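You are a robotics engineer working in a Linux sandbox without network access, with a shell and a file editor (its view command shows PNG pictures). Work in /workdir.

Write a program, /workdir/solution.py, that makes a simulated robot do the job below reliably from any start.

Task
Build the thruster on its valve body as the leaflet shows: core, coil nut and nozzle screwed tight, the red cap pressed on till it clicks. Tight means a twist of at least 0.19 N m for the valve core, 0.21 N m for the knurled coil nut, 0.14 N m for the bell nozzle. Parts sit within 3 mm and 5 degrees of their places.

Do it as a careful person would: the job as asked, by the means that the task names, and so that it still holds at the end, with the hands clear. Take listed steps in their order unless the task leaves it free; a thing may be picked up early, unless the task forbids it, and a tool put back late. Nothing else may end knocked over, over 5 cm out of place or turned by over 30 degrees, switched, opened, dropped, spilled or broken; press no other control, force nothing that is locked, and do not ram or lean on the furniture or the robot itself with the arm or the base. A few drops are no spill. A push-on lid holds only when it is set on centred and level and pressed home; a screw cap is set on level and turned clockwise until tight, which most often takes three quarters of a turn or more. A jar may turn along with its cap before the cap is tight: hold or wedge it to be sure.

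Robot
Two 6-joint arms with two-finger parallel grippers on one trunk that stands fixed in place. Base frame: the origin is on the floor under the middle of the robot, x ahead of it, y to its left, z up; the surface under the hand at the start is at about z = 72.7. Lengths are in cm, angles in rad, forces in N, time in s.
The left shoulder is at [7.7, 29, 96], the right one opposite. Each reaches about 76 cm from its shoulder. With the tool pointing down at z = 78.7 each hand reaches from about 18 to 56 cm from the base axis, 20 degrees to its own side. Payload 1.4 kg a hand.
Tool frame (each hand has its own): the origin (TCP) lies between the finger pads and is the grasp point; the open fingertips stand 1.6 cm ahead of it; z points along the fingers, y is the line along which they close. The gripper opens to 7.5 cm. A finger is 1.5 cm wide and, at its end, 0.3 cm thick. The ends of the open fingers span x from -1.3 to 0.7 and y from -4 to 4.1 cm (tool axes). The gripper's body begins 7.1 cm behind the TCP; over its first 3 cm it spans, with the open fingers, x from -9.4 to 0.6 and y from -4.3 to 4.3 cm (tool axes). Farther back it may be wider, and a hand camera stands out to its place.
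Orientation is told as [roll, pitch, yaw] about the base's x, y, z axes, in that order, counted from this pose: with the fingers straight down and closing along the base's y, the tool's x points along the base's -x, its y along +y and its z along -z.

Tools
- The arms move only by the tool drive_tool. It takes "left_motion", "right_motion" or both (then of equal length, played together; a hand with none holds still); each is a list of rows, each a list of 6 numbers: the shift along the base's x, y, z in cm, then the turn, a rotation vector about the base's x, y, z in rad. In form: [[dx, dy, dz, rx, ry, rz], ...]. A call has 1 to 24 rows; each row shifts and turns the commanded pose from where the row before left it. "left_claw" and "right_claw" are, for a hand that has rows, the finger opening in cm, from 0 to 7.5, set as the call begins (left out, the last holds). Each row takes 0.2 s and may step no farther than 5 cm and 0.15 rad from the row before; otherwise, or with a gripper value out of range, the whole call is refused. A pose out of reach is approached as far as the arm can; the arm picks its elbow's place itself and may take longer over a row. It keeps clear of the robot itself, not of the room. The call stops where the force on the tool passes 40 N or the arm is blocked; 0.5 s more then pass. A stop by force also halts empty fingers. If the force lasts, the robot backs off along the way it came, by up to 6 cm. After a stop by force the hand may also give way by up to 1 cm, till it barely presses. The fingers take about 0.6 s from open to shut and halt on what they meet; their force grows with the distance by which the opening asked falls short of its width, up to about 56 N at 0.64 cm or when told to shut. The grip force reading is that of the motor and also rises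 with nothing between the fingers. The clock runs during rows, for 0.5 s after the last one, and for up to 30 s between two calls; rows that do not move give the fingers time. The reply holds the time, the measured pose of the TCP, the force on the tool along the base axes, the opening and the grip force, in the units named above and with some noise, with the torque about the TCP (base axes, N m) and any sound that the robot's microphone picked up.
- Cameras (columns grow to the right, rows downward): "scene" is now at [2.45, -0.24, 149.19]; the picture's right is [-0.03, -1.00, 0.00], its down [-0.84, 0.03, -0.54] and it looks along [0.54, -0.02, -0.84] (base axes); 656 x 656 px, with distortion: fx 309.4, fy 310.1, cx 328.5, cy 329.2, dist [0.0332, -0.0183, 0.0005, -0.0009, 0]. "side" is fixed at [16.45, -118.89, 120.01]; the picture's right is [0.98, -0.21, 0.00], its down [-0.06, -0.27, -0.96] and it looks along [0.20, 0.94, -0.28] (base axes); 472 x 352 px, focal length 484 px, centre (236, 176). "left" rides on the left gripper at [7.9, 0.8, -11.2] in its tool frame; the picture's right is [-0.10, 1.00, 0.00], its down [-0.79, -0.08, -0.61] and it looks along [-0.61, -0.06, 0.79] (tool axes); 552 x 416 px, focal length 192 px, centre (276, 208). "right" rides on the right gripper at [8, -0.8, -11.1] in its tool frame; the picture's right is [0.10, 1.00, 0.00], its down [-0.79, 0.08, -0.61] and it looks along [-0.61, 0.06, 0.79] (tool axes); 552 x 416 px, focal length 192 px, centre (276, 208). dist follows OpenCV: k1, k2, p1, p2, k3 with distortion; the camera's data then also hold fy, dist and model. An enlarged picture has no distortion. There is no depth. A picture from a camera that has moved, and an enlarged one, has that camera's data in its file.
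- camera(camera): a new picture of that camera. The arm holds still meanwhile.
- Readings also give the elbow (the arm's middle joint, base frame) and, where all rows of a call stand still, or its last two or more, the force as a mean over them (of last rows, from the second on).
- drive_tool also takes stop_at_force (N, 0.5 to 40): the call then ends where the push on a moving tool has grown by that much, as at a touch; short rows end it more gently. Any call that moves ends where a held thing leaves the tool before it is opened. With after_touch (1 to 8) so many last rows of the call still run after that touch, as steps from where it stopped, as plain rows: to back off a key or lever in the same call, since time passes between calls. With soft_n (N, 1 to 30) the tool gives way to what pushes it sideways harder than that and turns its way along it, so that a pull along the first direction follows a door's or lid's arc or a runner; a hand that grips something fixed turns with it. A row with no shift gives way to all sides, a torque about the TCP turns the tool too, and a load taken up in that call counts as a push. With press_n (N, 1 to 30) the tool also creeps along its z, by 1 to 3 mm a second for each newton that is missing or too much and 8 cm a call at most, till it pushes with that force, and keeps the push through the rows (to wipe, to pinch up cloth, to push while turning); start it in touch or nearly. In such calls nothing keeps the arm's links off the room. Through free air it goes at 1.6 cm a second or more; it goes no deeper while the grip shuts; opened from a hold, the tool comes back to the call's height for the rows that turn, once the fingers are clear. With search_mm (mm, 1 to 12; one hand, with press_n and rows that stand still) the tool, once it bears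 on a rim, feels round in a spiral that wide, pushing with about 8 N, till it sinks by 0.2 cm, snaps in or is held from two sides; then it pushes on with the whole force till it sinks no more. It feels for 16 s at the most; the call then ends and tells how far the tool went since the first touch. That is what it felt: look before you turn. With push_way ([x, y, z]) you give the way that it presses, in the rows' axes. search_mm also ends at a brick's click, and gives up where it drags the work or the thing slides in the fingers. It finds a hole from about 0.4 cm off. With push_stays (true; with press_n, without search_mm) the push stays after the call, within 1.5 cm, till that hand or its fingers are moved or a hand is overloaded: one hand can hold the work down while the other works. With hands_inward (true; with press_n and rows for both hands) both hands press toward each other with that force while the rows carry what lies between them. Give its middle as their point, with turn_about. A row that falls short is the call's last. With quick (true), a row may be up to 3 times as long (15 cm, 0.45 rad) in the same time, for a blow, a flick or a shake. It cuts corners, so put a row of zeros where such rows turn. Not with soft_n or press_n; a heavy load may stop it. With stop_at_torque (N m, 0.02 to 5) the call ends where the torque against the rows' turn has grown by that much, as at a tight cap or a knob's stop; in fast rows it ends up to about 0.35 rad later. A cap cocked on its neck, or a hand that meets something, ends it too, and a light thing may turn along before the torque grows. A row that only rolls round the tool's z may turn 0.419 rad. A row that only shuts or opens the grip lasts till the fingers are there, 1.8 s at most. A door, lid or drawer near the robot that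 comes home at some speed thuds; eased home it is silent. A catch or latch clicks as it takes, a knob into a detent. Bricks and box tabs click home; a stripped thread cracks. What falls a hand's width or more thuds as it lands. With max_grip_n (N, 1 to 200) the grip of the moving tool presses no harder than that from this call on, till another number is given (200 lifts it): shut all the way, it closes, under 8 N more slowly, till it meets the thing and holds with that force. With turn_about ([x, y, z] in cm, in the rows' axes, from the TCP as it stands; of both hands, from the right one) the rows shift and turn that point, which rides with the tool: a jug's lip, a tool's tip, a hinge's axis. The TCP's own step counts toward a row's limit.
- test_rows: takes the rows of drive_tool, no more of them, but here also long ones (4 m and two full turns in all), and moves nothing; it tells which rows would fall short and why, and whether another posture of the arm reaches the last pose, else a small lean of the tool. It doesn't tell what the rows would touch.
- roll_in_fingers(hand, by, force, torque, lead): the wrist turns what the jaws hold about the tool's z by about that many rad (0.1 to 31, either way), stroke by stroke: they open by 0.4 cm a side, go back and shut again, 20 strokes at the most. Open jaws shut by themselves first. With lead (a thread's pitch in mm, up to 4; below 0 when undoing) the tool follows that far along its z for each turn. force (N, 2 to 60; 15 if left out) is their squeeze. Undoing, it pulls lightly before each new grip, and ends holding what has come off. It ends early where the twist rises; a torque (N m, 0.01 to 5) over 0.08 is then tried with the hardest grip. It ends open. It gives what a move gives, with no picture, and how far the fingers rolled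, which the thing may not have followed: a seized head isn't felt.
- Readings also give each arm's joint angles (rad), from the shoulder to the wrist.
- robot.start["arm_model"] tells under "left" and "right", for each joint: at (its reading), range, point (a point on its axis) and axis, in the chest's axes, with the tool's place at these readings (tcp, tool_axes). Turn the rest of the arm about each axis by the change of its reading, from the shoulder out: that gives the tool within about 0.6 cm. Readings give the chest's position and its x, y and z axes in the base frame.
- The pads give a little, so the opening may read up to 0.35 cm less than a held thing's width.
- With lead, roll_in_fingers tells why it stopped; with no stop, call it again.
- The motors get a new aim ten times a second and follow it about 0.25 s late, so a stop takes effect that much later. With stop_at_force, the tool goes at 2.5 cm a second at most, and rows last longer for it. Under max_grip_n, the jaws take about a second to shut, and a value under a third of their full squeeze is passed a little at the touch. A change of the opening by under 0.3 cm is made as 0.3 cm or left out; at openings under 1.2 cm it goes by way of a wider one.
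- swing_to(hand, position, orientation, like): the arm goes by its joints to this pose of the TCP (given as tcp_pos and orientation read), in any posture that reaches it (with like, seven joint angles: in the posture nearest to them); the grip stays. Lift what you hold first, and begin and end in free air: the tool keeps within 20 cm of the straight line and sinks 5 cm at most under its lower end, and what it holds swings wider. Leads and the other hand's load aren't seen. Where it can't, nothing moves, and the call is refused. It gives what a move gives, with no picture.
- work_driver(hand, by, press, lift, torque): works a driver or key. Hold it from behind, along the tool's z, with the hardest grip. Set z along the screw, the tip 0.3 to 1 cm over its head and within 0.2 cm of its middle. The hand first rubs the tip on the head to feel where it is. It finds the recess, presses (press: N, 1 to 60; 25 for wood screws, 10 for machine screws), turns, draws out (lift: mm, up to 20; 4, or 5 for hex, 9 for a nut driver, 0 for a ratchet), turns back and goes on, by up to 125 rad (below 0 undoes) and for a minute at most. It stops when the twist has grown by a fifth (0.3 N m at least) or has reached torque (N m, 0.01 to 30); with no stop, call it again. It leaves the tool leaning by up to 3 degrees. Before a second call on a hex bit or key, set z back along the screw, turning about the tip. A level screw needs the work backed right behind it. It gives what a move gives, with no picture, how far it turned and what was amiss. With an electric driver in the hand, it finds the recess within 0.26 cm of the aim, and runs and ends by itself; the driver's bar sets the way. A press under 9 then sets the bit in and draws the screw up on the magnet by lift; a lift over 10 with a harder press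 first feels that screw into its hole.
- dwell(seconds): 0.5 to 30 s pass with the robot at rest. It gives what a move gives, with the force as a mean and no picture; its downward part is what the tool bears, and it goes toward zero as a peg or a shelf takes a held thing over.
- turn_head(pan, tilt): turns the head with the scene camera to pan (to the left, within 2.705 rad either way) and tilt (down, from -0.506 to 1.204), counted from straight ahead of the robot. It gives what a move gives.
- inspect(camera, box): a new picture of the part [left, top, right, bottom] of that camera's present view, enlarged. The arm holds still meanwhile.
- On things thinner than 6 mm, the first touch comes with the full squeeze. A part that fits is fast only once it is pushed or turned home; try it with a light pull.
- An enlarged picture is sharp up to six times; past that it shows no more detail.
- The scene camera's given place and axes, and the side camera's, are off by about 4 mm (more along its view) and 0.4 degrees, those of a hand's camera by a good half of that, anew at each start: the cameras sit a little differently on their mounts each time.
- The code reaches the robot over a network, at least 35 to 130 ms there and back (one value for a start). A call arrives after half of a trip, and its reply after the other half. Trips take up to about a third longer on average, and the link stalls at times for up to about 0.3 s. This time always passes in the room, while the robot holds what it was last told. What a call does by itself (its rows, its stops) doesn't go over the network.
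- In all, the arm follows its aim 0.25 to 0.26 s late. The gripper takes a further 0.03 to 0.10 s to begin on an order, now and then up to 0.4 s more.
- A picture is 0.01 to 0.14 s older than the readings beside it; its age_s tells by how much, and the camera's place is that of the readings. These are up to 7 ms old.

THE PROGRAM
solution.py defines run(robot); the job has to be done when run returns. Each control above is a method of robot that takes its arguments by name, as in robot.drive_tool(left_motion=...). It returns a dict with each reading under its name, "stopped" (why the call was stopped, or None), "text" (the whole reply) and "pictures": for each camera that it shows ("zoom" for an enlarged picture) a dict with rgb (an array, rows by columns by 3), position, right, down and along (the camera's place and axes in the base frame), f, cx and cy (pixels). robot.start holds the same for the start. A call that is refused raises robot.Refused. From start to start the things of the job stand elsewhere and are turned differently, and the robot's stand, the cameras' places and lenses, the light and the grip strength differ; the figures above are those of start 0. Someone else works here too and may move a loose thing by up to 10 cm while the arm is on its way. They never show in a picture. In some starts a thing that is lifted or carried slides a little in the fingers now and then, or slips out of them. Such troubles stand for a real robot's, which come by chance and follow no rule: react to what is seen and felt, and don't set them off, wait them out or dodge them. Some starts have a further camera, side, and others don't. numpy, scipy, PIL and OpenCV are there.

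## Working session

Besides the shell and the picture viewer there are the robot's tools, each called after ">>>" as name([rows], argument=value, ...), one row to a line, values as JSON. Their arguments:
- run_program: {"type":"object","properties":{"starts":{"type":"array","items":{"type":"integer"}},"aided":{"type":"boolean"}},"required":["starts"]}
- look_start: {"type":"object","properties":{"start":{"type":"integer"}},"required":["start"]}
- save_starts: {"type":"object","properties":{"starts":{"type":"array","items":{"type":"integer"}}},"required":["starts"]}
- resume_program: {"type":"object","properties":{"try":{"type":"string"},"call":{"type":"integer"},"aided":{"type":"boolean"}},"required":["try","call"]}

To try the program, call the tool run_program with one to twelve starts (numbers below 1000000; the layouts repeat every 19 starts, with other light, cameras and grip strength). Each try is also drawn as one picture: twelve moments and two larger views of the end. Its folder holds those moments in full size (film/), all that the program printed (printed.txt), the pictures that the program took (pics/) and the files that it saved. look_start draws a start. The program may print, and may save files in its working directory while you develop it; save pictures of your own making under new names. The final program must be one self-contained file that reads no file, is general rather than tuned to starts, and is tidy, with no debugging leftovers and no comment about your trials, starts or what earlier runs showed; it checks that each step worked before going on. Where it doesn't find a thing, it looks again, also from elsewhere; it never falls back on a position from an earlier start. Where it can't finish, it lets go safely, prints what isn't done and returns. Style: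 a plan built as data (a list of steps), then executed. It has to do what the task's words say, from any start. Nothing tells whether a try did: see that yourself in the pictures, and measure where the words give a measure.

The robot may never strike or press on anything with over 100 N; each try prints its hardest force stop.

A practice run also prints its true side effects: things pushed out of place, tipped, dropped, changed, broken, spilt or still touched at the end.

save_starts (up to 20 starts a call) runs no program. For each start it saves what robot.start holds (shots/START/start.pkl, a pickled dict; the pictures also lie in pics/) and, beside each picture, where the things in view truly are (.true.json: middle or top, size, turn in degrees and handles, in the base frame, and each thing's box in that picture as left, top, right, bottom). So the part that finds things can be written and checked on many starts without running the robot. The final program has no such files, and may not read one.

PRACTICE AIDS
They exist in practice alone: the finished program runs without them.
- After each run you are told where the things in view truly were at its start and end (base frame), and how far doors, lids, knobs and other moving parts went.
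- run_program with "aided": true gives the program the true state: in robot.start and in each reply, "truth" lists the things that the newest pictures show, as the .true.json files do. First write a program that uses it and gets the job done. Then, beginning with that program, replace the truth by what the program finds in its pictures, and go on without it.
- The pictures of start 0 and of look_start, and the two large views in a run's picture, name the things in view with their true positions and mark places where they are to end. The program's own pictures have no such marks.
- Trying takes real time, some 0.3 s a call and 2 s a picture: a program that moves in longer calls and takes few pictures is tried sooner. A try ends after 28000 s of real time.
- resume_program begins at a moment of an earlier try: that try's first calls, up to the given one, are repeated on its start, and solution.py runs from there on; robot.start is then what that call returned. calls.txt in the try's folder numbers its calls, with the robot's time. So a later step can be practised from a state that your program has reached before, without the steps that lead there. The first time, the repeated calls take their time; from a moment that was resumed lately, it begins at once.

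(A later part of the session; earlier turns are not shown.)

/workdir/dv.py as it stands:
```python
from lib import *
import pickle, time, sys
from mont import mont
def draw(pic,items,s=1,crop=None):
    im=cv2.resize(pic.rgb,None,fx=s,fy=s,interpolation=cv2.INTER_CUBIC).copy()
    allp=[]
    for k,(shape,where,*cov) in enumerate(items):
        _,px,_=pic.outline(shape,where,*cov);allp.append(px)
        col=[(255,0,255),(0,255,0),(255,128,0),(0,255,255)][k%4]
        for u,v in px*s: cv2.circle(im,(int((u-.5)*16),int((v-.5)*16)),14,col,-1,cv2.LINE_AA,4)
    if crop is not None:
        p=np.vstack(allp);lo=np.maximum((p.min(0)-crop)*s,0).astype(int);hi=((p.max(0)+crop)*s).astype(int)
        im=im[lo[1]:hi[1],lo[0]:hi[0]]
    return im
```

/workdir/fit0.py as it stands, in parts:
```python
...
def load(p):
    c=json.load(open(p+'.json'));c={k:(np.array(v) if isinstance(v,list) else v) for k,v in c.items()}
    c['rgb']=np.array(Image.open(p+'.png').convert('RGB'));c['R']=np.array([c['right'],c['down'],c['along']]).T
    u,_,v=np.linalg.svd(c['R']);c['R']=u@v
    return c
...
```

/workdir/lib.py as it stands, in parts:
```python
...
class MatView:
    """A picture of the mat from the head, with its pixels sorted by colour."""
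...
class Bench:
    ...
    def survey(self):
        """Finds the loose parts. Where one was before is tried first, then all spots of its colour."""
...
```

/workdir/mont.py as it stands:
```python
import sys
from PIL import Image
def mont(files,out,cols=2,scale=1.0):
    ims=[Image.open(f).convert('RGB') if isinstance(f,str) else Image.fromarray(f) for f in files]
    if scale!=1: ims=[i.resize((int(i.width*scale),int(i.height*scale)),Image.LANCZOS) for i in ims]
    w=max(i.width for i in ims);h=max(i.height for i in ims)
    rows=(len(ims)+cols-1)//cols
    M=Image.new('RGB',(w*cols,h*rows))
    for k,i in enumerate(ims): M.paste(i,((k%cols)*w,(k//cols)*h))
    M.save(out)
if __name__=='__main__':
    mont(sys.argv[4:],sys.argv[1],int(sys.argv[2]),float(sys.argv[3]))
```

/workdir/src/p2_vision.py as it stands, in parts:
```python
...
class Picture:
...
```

```bash
cd /workdir && export OMP_NUM_THREADS=1 OPENBLAS_NUM_THREADS=1 && cat > t8.py <<'EOF'
from dv import *
ims=[]
for st,k in ((20,2),(24,2),(27,3),(26,3)):
    scene,shots,truth=pickle.load(open(f'runs/011_start{st}/survey.pkl','rb'))
    P=Picture(shots[k]);ims.append(P.rgb);V=MatView(P)
    im=P.rgb//3;im[V.free]+=40;im[V.mat>0]=(0,100,100)
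    for c,col in dict(steel=(200,200,200),black=(0,160,0),red=(255,0,0),blue=(0,0,255),yellow=(255,255,0),brown=(160,80,0)).items(): im[V.tints[c]&V.free]=col
    ims.append(im)
mont(ims[0::2]+ims[1::2],'v/a.png',4,.55)
EOF
python3 t8.py
```

```text
(no output)
```

View /workdir/v/a.png

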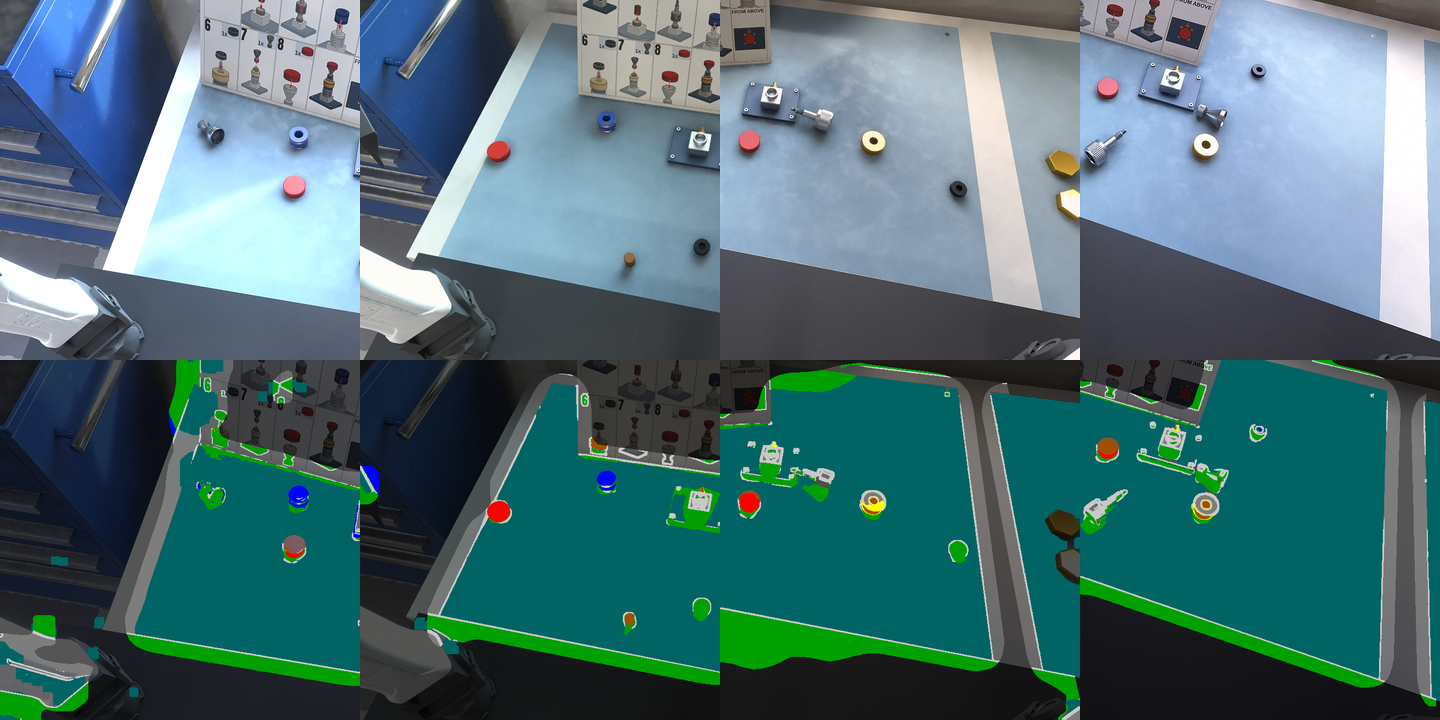

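```bash
cd /workdir; ls; ls src runs; cat src/p1_geometry.py
```

```text
an2.py
an3.py
c1.py
c2.py
c3.py
dv.py
e1.py
e2.py
e3.py
e4.py
e5.py
e6.py
e7.py
explib.py
fit0.py
kin.py
lib.py
mont.py
pics
runs
shots
solution.py
src
start0
t1.py
t2.py
t2b.py
t3.py
t4.py
t5.py
t6.py
t7.py
t8.py
v
runs:
002_start0
003_start0
003_start1
003_start10
003_start11
003_start2
003_start3
003_start4
003_start5
003_start6
003_start7
003_start8
003_start9
004_start12
004_start13
004_start14
004_start15
004_start16
004_start17
004_start18
005_start0
006_start0
006_start6
007_start0
008_start13
008_start14
008_start2
008_start5
009_start14
009_start5
010_start5
011_start19
011_start20
011_start21
011_start22
011_start23
011_start24
011_start25
011_start26
011_start27
011_start28

src:
p1_geometry.py
p2_vision.py
p3_arm.py
p4_bench.py
"""Builds the cold gas thruster on its valve body, step by step as the leaflet shows.

Lengths are in cm, angles in rad. A pose is a 4 x 4 matrix. A part's own frame has its
origin in the middle of its foot and z along its axis, pointing up once it is mounted.
"""
import itertools
from dataclasses import dataclass, replace

import cv2
import numpy as np
from scipy.linalg import block_diag
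from scipy.optimize import least_squares
from scipy.spatial.transform import Rotation

DEG = np.pi / 180
X, Y, Z = np.eye(3)


class Trouble(Exception):
    """A step did not work out."""


# ------------------------------------------------------------------ geometry

def rot(vector):
    return cv2.Rodrigues(np.asarray(vector, float))[0]


def rotvec(matrix):
    return Rotation.from_matrix(matrix).as_rotvec()


def unit(vector):
    return vector / np.linalg.norm(vector, axis=-1, keepdims=True)


def pose(axes=np.eye(3), place=(0, 0, 0)):
    result = np.eye(4)
    result[:3, :3], result[:3, 3] = axes, place
    return result


def inverse(a):
    return pose(a[:3, :3].T, -a[:3, :3].T @ a[:3, 3])


def apply(a, points):
    return np.asarray(points, float) @ a[:3, :3].T + a[:3, 3]


def shifted(a, by):
    return pose(a[:3, :3], a[:3, 3] + by)


def turned(a, vector, about):
    turn = rot(vector)
    return pose(turn @ a[:3, :3], about + turn @ (a[:3, 3] - about))


def between(a, b, share):
    turn = rotvec(b[:3, :3] @ a[:3, :3].T)
    return pose(rot(share * turn) @ a[:3, :3], a[:3, 3] + share * (b[:3, 3] - a[:3, 3]))


def turn_onto(a, b):
    """The shortest rotation vector that takes direction a to direction b."""
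    axis = np.cross(a, b)
    size = np.linalg.norm(axis)
    return axis / max(size, 1e-12) * np.arctan2(size, a @ b)


def heading(vector):
    return np.arctan2(vector[1], vector[0])


# ------------------------------------------------------------------ kinematics

FINGERS_DOWN = np.diag([-1.0, 1.0, -1.0])
SHOULDER_OUT, UPPER_ARM, FOREARM, FOREARM_KINK, WRIST_LINK = 2.0, 26.4, 25.224, 0.2402, 7.4
WRIST_TO_TCP = np.array([4.4, 0.0, 16.63])
JOINT_LOW = np.array([-2.5, -1.536, 0.6, -1.536, -1.536, -2.059])
JOINT_HIGH = np.array([2.5, 2.059, 3.054, 1.536, 1.536, 2.059])


def attitude(azimuth, lean):
    """Tool axes with the fingers closing level and leaning from straight down to an azimuth."""
    return rot(azimuth * Z) @ rot(-lean * Y) @ FINGERS_DOWN


def forward(joints):
    """The tool's pose, counted from the arm's first axis at the shoulder's height."""
    swing, shoulder, elbow, pitch, sway, roll = joints
    fore, hand = shoulder + elbow - FOREARM_KINK, shoulder + elbow + pitch - np.pi
    out = SHOULDER_OUT + UPPER_ARM * np.sin(shoulder) + FOREARM * np.sin(fore) - WRIST_LINK * np.sin(hand)
    up = UPPER_ARM * np.cos(shoulder) + FOREARM * np.cos(fore) - WRIST_LINK * np.cos(hand)
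    axes = rot(swing * Z) @ rot(hand * Y) @ rot(sway * X) @ rot(roll * Z) @ FINGERS_DOWN
    return pose(axes, np.array([out * np.cos(swing), out * np.sin(swing), up]) + axes @ WRIST_TO_TCP)


def backward(poses):
    """Joint angles for one pose or an array of poses; too far away, the elbow is straight."""
    axes = poses[..., :3, :3]
    wrist = poses[..., :3, 3] - axes @ WRIST_TO_TCP
    swing = np.arctan2(wrist[..., 1], wrist[..., 0])
    cos, sin = np.cos(swing)[..., None], np.sin(swing)[..., None]
    m = axes @ FINGERS_DOWN
    radial, sideways = cos * m[..., 0, :] + sin * m[..., 1, :], cos * m[..., 1, :] - sin * m[..., 0, :]
    hand = np.arctan2(radial[..., 2], m[..., 2, 2])
    sway = -np.arcsin(np.clip(sideways[..., 2], -1, 1))
    roll = np.arctan2(sideways[..., 0], sideways[..., 1])
    out = np.hypot(wrist[..., 0], wrist[..., 1]) + WRIST_LINK * np.sin(hand) - SHOULDER_OUT
    up = wrist[..., 2] + WRIST_LINK * np.cos(hand)
    bend = np.arccos(np.clip((out ** 2 + up ** 2 - UPPER_ARM ** 2 - FOREARM ** 2) / (2 * UPPER_ARM * FOREARM), -1, 1))
    shoulder = np.arctan2(out, up) - np.arctan2(FOREARM * np.sin(bend), UPPER_ARM + FOREARM * np.cos(bend))
    elbow = bend + FOREARM_KINK
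    return np.stack([swing, shoulder, elbow, hand + np.pi - shoulder - elbow, sway, roll], -1)


def twist(a, b):
    """Shift and turn that take pose a to pose b."""
    return np.r_[b[:3, 3] - a[:3, 3], rotvec(b[:3, :3] @ a[:3, :3].T)]


def jacobian(joints):
    here = forward(joints)
    return np.array([twist(here, forward(joints + step)) for step in 1e-4 * np.eye(6)]).T / 1e-4
```

```bash
cd /workdir; cat src/p2_vision.py
```

```text
# ------------------------------------------------------------------ shapes

SIGHT_STEPS = np.r_[np.arange(0.06, 1.0, 0.08), np.arange(1.0, 4.0, 0.15), np.arange(4.0, 14.0, 0.35)]


def sight_lines(points, eye):
    return points[:, None] + SIGHT_STEPS[:, None] * unit(eye - points)[:, None]


class Shape:
    """A thing as a camera sees it: turned solids and blocks, and the rings and lines on them.

    A turned solid is (x, y, outside, inside), each side a list of (radius, z) from the foot up.
    A ring is (x, y, radius, z), a line two points, a block its lowest and its highest corner.
    """

    def __init__(self, solids=(), rings=(), blocks=(), lines=()):
        self.solids = [(x, y, np.array(outside, float), np.array(inside, float).reshape(-1, 2))
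                       for x, y, outside, inside in solids]
        self.rings = np.array(rings, float).reshape(-1, 4)
        self.blocks = np.array(blocks, float).reshape(-1, 2, 3)
        self.lines = np.array(lines, float).reshape(-1, 2, 3)
        self.flanks = [(x, y, *a, *b) for x, y, outside, _ in self.solids
                       for a, b in zip(outside, outside[1:]) if b[1] - a[1] > 0.55]

    def carrying(self, other, height):
        solids = [(x, y, outside + (0, height), inside + (0, height)) for x, y, outside, inside in other.solids]
        return Shape(self.solids + solids, np.vstack([self.rings, other.rings + (0, 0, 0, height)]),
                     self.blocks, self.lines)

    def contains(self, points, slack=0.03):
        hit = np.zeros(points.shape[:-1], bool)
        for x, y, outside, inside in self.solids:
            near = (points[..., 2] > outside[0, 1] + slack) & (points[..., 2] < outside[-1, 1] - slack)
            chosen = points[near]
            radius, z = np.hypot(chosen[:, 0] - x, chosen[:, 1] - y), chosen[:, 2]
            solid = radius < np.interp(z, outside[:, 1], outside[:, 0]) - slack
            if len(inside):
                solid &= radius > np.interp(z, inside[:, 1], inside[:, 0], -1, -1) + slack
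            hit[near] |= solid
        for low, high in self.blocks:
            hit |= ((points > low + slack) & (points < high - slack)).all(-1)
        return hit

    def hull(self):
        """Points round each ring."""
        angle = np.linspace(0, 2 * np.pi, 12, endpoint=False)
        return np.vstack([np.c_[x + radius * np.cos(angle), y + radius * np.sin(angle), np.full(12, z)]
                          for x, y, radius, z in self.rings])

    def edges(self, eye):
        """Points on the edges that can be seen from the eye, and the edges' directions there."""
        points, directions, lines = [], [], list(self.lines)
        for x, y, radius, z in self.rings:
            count = int(10 + 14 * radius)
            angle = heading(eye - (x, y, 0)) + (np.arange(count) + 0.5) * 2 * np.pi / count
            cos, sin = np.cos(angle), np.sin(angle)
            points.append(np.c_[x + radius * cos, y + radius * sin, np.full(count, z)])
            directions.append(np.c_[-sin, cos, np.zeros(count)])
        for x, y, r1, z1, r2, z2 in self.flanks:
            grazing = (r1 + (r2 - r1) / (z2 - z1) * (eye[2] - z1)) / np.hypot(eye[0] - x, eye[1] - y)
            for side in (-1, 1) if abs(grazing) < 0.95 else ():
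                angle = heading(eye - (x, y, 0)) + side * np.arccos(grazing)
                lines.append(np.array([(x + r * np.cos(angle), y + r * np.sin(angle), z)
                                       for r, z in ((r1, z1), (r2, z2))]))
        for a, b in lines:
            count = int(min(3 + 3 * np.linalg.norm(b - a), 14))
            points.append(a + (np.arange(1, count + 1) / (count + 1))[:, None] * (b - a))
            directions.append(np.tile(unit(b - a), (count, 1)))
        points, directions = np.vstack(points), np.vstack(directions)
        seen = ~self.contains(sight_lines(points, eye)).any(1)
        return points[seen], directions[seen]


def turned_shape(outside, inside, rings):
    return Shape([(0, 0, outside, inside)], [(0, 0, radius, z) for radius, z in rings])


def valve_body():
    def rim(x, y, z):
        corners = [(-x, -y, z), (x, -y, z), (x, y, z), (-x, y, z)]
        return list(zip(corners, corners[1:] + corners[:1]))

    signs = list(itertools.product((-1, 1), repeat=2))
    screws = [(3.6 * a, 5.1 * b) for a, b in signs]
    boss = (0, 0, [(1.41, 3.2), (1.41, 4.45), (1.345, 4.55)], [(1.05, 3.3), (1.05, 4.47), (1.11, 4.55)])
    return Shape(solids=[boss] + [(x, y, [(0.39, 0.9), (0.39, 1.4)], []) for x, y in screws],
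                 rings=[(0, 0, 1.345, 4.55), (0, 0, 1.11, 4.55)]
                 + [(x, y, radius, 1.4) for x, y in screws for radius in (0.195, 0.385)],
                 blocks=[((-4.42, -5.92, 0), (4.42, 5.92, 0.96)), ((-2.14, -2.14, 0), (2.14, 2.14, 3.26))],
                 lines=rim(4.42, 5.92, 0.96) + rim(2.14, 2.14, 3.26)
                 + [((2.14 * a, 2.14 * b, 1.0), (2.14 * a, 2.14 * b, 3.2)) for a, b in signs])


BODY, BOSS_TOP = valve_body(), 4.55
LEAFLET_CORNERS = np.array([(0, -21, 0.2), (0, 21, 0.2), (15.2, 21, 26.4), (15.2, -21, 26.4)])
LEAFLET = Shape(lines=[(a + (b - a) * share, a + (b - a) * (share + 0.5)) for share in (0, 0.5)
                       for a, b in zip(LEAFLET_CORNERS, np.roll(LEAFLET_CORNERS, 1, 0))])
FILTER_SHAPE = turned_shape([(0.88, 0), (1.0, 0.12), (1.0, 2.48), (0.88, 2.6)], [],
                      [(0.88, 0), (1.0, 0.12), (1.0, 2.48), (0.88, 2.6)])
CORE_SHAPE = turned_shape([(2.08, 0), (2.18, 0.1), (2.18, 3.2), (2.08, 3.3), (0.8, 3.301), (0.8, 6.34),
                     (0.6, 6.341), (0.6, 7.94), (0.4, 7.941), (0.4, 9.1)], [(1.6, 0), (1.47, 0.15), (1.47, 2.6)],
                    [(2.08, 0), (1.47, 0.15), (2.18, 0.3), (2.18, 2.7), (2.18, 3.2), (0.8, 6.34),
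                     (0.6, 7.94), (0.4, 9.1)])
COIL_SHAPE = turned_shape([(1.95, 0), (2.0, 0.05), (2.0, 2.75), (1.95, 2.8)],
                    [(0.99, 0), (0.85, 0.15), (0.85, 2.65), (0.99, 2.8)],
                    [(2.0, 0.05), (0.99, 0), (1.95, 2.8), (0.99, 2.8), (0.85, 2.65)])
SHIELD_SHAPE = turned_shape([(2.4, 0), (2.4, 1.85), (2.36, 1.9)], [(2.06, 0), (2.06, 1.5), (0.86, 1.501), (0.86, 1.9)],
                      [(2.4, 0), (2.06, 0), (2.36, 1.9), (0.87, 1.9)])
NUT_SHAPE = turned_shape([(1.42, 0), (1.5, 0.08), (1.5, 1.27), (1.42, 1.35)], [(0.65, 0), (0.65, 1.35)],
                   [(1.5, 0.08), (0.65, 0), (1.42, 1.35), (0.65, 1.35)])
NOZZLE_SHAPE = turned_shape([(1.15, 0), (1.23, 0.08), (1.23, 1.36), (0.53, 1.93), (1.35, 3.5), (1.86, 4.6),
                       (1.9, 4.61), (1.9, 5.42), (1.82, 5.5)], [(0.3, 2.2), (1.68, 5.5)],
                      [(1.23, 0.08), (0.45, 0), (1.23, 1.36), (1.9, 4.6), (1.9, 5.42), (1.68, 5.5)])
CAP_SHAPE = turned_shape([(2.25, 0), (2.3, 0.05), (2.3, 1.5), (2.18, 1.62)], [(1.95, 0), (1.95, 1.1)],
                   [(2.3, 0.05), (1.95, 0), (2.3, 1.5), (2.18, 1.62)])


# ------------------------------------------------------------------ pictures

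EDGE_BINS = 8


@dataclass
class Match:
    """Where a shape stands, and how much of its outline the picture bears out."""
    pose: np.ndarray
    quality: float


@dataclass
class Leeway:
    """How far a shape may be off a guess: within a plane and across it, tilted against it and turned in it."""
    normal: np.ndarray
    sideways: float
    across: float
    tilt: float
    turn: float

    def firmness(self):
        along = np.outer(self.normal, self.normal)
        flat = np.eye(3) - along
        return block_diag(flat / self.sideways ** 2 + along / self.across ** 2,
                          flat / self.tilt ** 2 + along / self.turn ** 2)


class Picture:
    def __init__(self, shot, where=None):
        self.rgb, self.focal = np.asarray(shot["rgb"], np.uint8), shot["f"]
        self.centre = np.array([shot["cx"], shot["cy"]], float)
        self.size = np.array(self.rgb.shape[1::-1])
        axes = np.array([shot["right"], shot["down"], shot["along"]]).T
        self.pose = pose(Rotation.from_matrix(axes).as_matrix(), shot["position"]) if where is None else where
        self.soft = cv2.GaussianBlur(self.rgb.astype(np.float32), (0, 0), 0.8)
        self.grain = 1.5 + 1.5 * np.median(np.linalg.norm(np.diff(self.soft[::4], axis=1), axis=2))
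        self.edge_maps = {}

    def pixels(self, points):
        return points[..., :2] / np.maximum(points[..., 2:], 0.1) * self.focal + self.centre

    def rays(self, pixels):
        return np.concatenate([(pixels - self.centre) / self.focal, np.ones_like(pixels[..., :1])], -1)

    def outline(self, shape, where, cover=None):
        """A shape's visible edge points in the camera's frame, their pixels and their normals."""
        points, directions = shape.edges(inverse(where)[:3, 3])
        points, directions = apply(where, points), directions @ where[:3, :3].T
        pixels = self.pixels(points)
        along = unit(self.pixels(points + 1e-3 * directions) - pixels + 1e-12)
        keep = ((pixels > 2) & (pixels < self.size - 2)).all(1)
        if cover:
            keep &= ~cover(sight_lines(points, np.zeros(3))).any(1)
        return points[keep], pixels[keep], along[keep, ::-1] * (-1, 1)

    def nearest_edges(self, pixels, normals, spread):
        """For each pixel: the way along its normal to the likeliest edge, and how clear that is."""
        steps = np.arange(-int(2.5 * spread + 2), int(2.5 * spread + 2) + 0.1, 0.5)
        strips = []
        for aside in (-1.5, 0.0, 1.5):
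            at = pixels[:, None] + steps[:, None] * normals[:, None] + aside * (normals[:, ::-1] * (1, -1))[:, None]
            at = (at - 0.5).astype(np.float32)
            strips.append(cv2.remap(self.soft, at[..., 0], at[..., 1], cv2.INTER_LINEAR, None, cv2.BORDER_REPLICATE))
        mean = sum(strips) / 3
        across = np.linalg.norm(mean[:, 2:] - mean[:, :-2], axis=2)
        along = np.linalg.norm(strips[2] - strips[0], axis=2)[:, 2:-2] / 3
        before, peak, after = across[:, :-2], across[:, 1:-1], across[:, 2:]
        crest = (peak > before) & (peak >= after)
        offset = steps[2:-2] + crest * 0.25 * (before - after) / np.minimum(before - 2 * peak + after, -1e-6)
        clear = crest * peak ** 2 / (peak ** 2 + 4 * along ** 2 + self.grain ** 2)
        best = np.arange(len(pixels)), (clear * peak ** 0.3 * np.exp(-0.5 * (offset / spread) ** 2)).argmax(1)
        return offset[best], clear[best]

    def edge_map(self, shrink):
        """How clearly an edge of each direction runs near each pixel of the shrunk picture."""
        if shrink not in self.edge_maps:
            small = cv2.resize(self.soft, None, fx=1 / shrink, fy=1 / shrink, interpolation=cv2.INTER_AREA)
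            du, dv = (cv2.Sobel(small, cv2.CV_32F, *order) / 8 for order in ((1, 0), (0, 1)))
            uu, uv, vv = (du * du).sum(2), (du * dv).sum(2), (dv * dv).sum(2)
            energy = uu + vv
            clear = energy / (energy + 2 * self.grain ** 2 + 0.5 * cv2.blur(energy, (7, 7)))
            maps = []
            for angle in np.arange(EDGE_BINS) * np.pi / EDGE_BINS:
                cos, sin = float(np.cos(angle)), float(np.sin(angle))
                share = (cos * cos * uu + 2 * cos * sin * uv + sin * sin * vv) / (energy + 1e-6)
                maps.append(cv2.GaussianBlur(cv2.dilate(clear * share ** 4, np.ones((3, 3))), (0, 0), 0.7))
            self.edge_maps[shrink] = np.pad(maps, ((0, 0), (0, 200 // shrink), (0, 200 // shrink)))
        return self.edge_maps[shrink]

    def slide(self, shape, where, leeway, cover=None):
        """Slides the outline within the leeway's plane to where it meets the most edges."""
        points, pixels, normals = self.outline(shape, where, cover)
        if len(points) < 20:
            return Match(where, 0.0)
        shrink = int(np.clip(pixels.std(0).max() / 14, 1, 4))
        maps = self.edge_map(shrink)
        count = int(leeway.sideways * self.focal / points[:, 2].mean() / shrink / 1.3) + 1
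        steps = np.linspace(-leeway.sideways, leeway.sideways, 2 * count + 1)
        shifts = np.dstack(np.meshgrid(steps, steps)).reshape(-1, 2) @ np.linalg.svd(leeway.normal[None])[2][1:]
        moves = np.round((self.pixels(points.mean(0) + shifts) - self.pixels(points.mean(0))) / shrink).astype(int)
        bins = np.round(np.arctan2(normals[:, 1], normals[:, 0]) * EDGE_BINS / np.pi).astype(int) % EDGE_BINS
        cells = np.ravel_multi_index((bins, *(pixels[:, ::-1] / shrink).astype(int).T), maps.shape, "clip")
        score = maps.take(cells + (moves @ (1, maps.shape[2]))[:, None], mode="clip").mean(1)
        return Match(shifted(where, shifts[score.argmax()]), float(score.max()))

    def fit(self, shape, where, leeway, cover=None, spreads=(3, 3, 2, 1.5, 1, 1, 1)):
        """Draws the outline onto the picture's edges, in all six ways that the leeway allows."""
        start, firmness = where, leeway.firmness()
        for spread in spreads:
            points, pixels, normals = self.outline(shape, where, cover)
            if len(points) < 20:
                return Match(where, 0.0)
            offset, clear = self.nearest_edges(pixels, normals, spread)
            middle = points.mean(0)
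            slope = np.c_[normals, -(normals * (pixels - self.centre)).sum(1) / self.focal] * self.focal / points[:, 2:]
            slopes = np.c_[slope, np.cross(points - middle, slope)]
            home = np.r_[apply(start @ inverse(where), middle) - middle, rotvec(start[:3, :3] @ where[:3, :3].T)]
            step = np.zeros(6)
            for _ in range(4):
                weight = clear / (1 + ((slopes @ step - offset) / (0.6 * spread)) ** 2) / (1.5 * spread) ** 2
                step = np.linalg.solve(slopes.T @ (weight[:, None] * slopes) + firmness,
                                       slopes.T @ (weight * offset) + firmness @ home)
            where = shifted(turned(where, step[3:], middle), step[:3])
        return Match(where, float(np.mean(clear * np.exp(-0.5 * (slopes @ step - offset) ** 2))))

    def locate(self, shape, guesses, leeway, cover=None, tries=3):
        """The best match near any of the guesses. Poses, leeway and cover are in the base frame."""
        back = inverse(self.pose)
        leeway = replace(leeway, normal=back[:3, :3] @ leeway.normal)
        hides = cover and (lambda points: cover(apply(self.pose, points)))
        slid = sorted((self.slide(shape, back @ guess, leeway, hides) for guess in guesses), key=lambda m: -m.quality)
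        best = max((self.fit(shape, match.pose, leeway, hides) for match in slid[:tries]), key=lambda m: m.quality)
        return Match(self.pose @ best.pose, best.quality)

    def region(self, points):
        """The pixels within the hull of points in the base frame."""
        mask = np.zeros(self.rgb.shape[:2], np.uint8)
        corners = np.clip(self.pixels(apply(inverse(self.pose), points)), -3000, 3000).astype(np.int32)
        return cv2.fillConvexPoly(mask, cv2.convexHull(corners), 1).astype(bool)

    def at_height(self, pixels, height):
        rays = self.rays(np.asarray(pixels, float)) @ self.pose[:3, :3].T
        return self.pose[:3, 3] + rays * (height - self.pose[2, 3]) / rays[..., 2:]


class Camera:
    """Takes enlarged pictures of chosen places."""

    def __init__(self, robot, name):
        self.robot, self.name, self.whole = robot, name, Picture(robot.start["pictures"][name])

    def picture(self, points, rim, where=None):
        """A picture of the points and of rim cm round them. A camera that moves is told where it is."""
        view = self.whole
        seen = apply(inverse(view.pose if where is None else where), points).reshape(-1, 3)
        depth = np.maximum(seen[:, 2:], 3.0)
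        low, high = ((seen[:, :2] - rim) / depth).min(0), ((seen[:, :2] + rim) / depth).max(0)
        size = view.size * np.clip(((high - low) * view.focal / view.size).max(), 1 / 6, 1)
        corner = np.clip((low + high) / 2 * view.focal + view.centre - size / 2, 0, view.size - size)
        reply = self.robot.inspect(camera=self.name, box=np.round(np.r_[corner, corner + size]).astype(int).tolist())
        return Picture(reply["pictures"]["zoom"], where)
```

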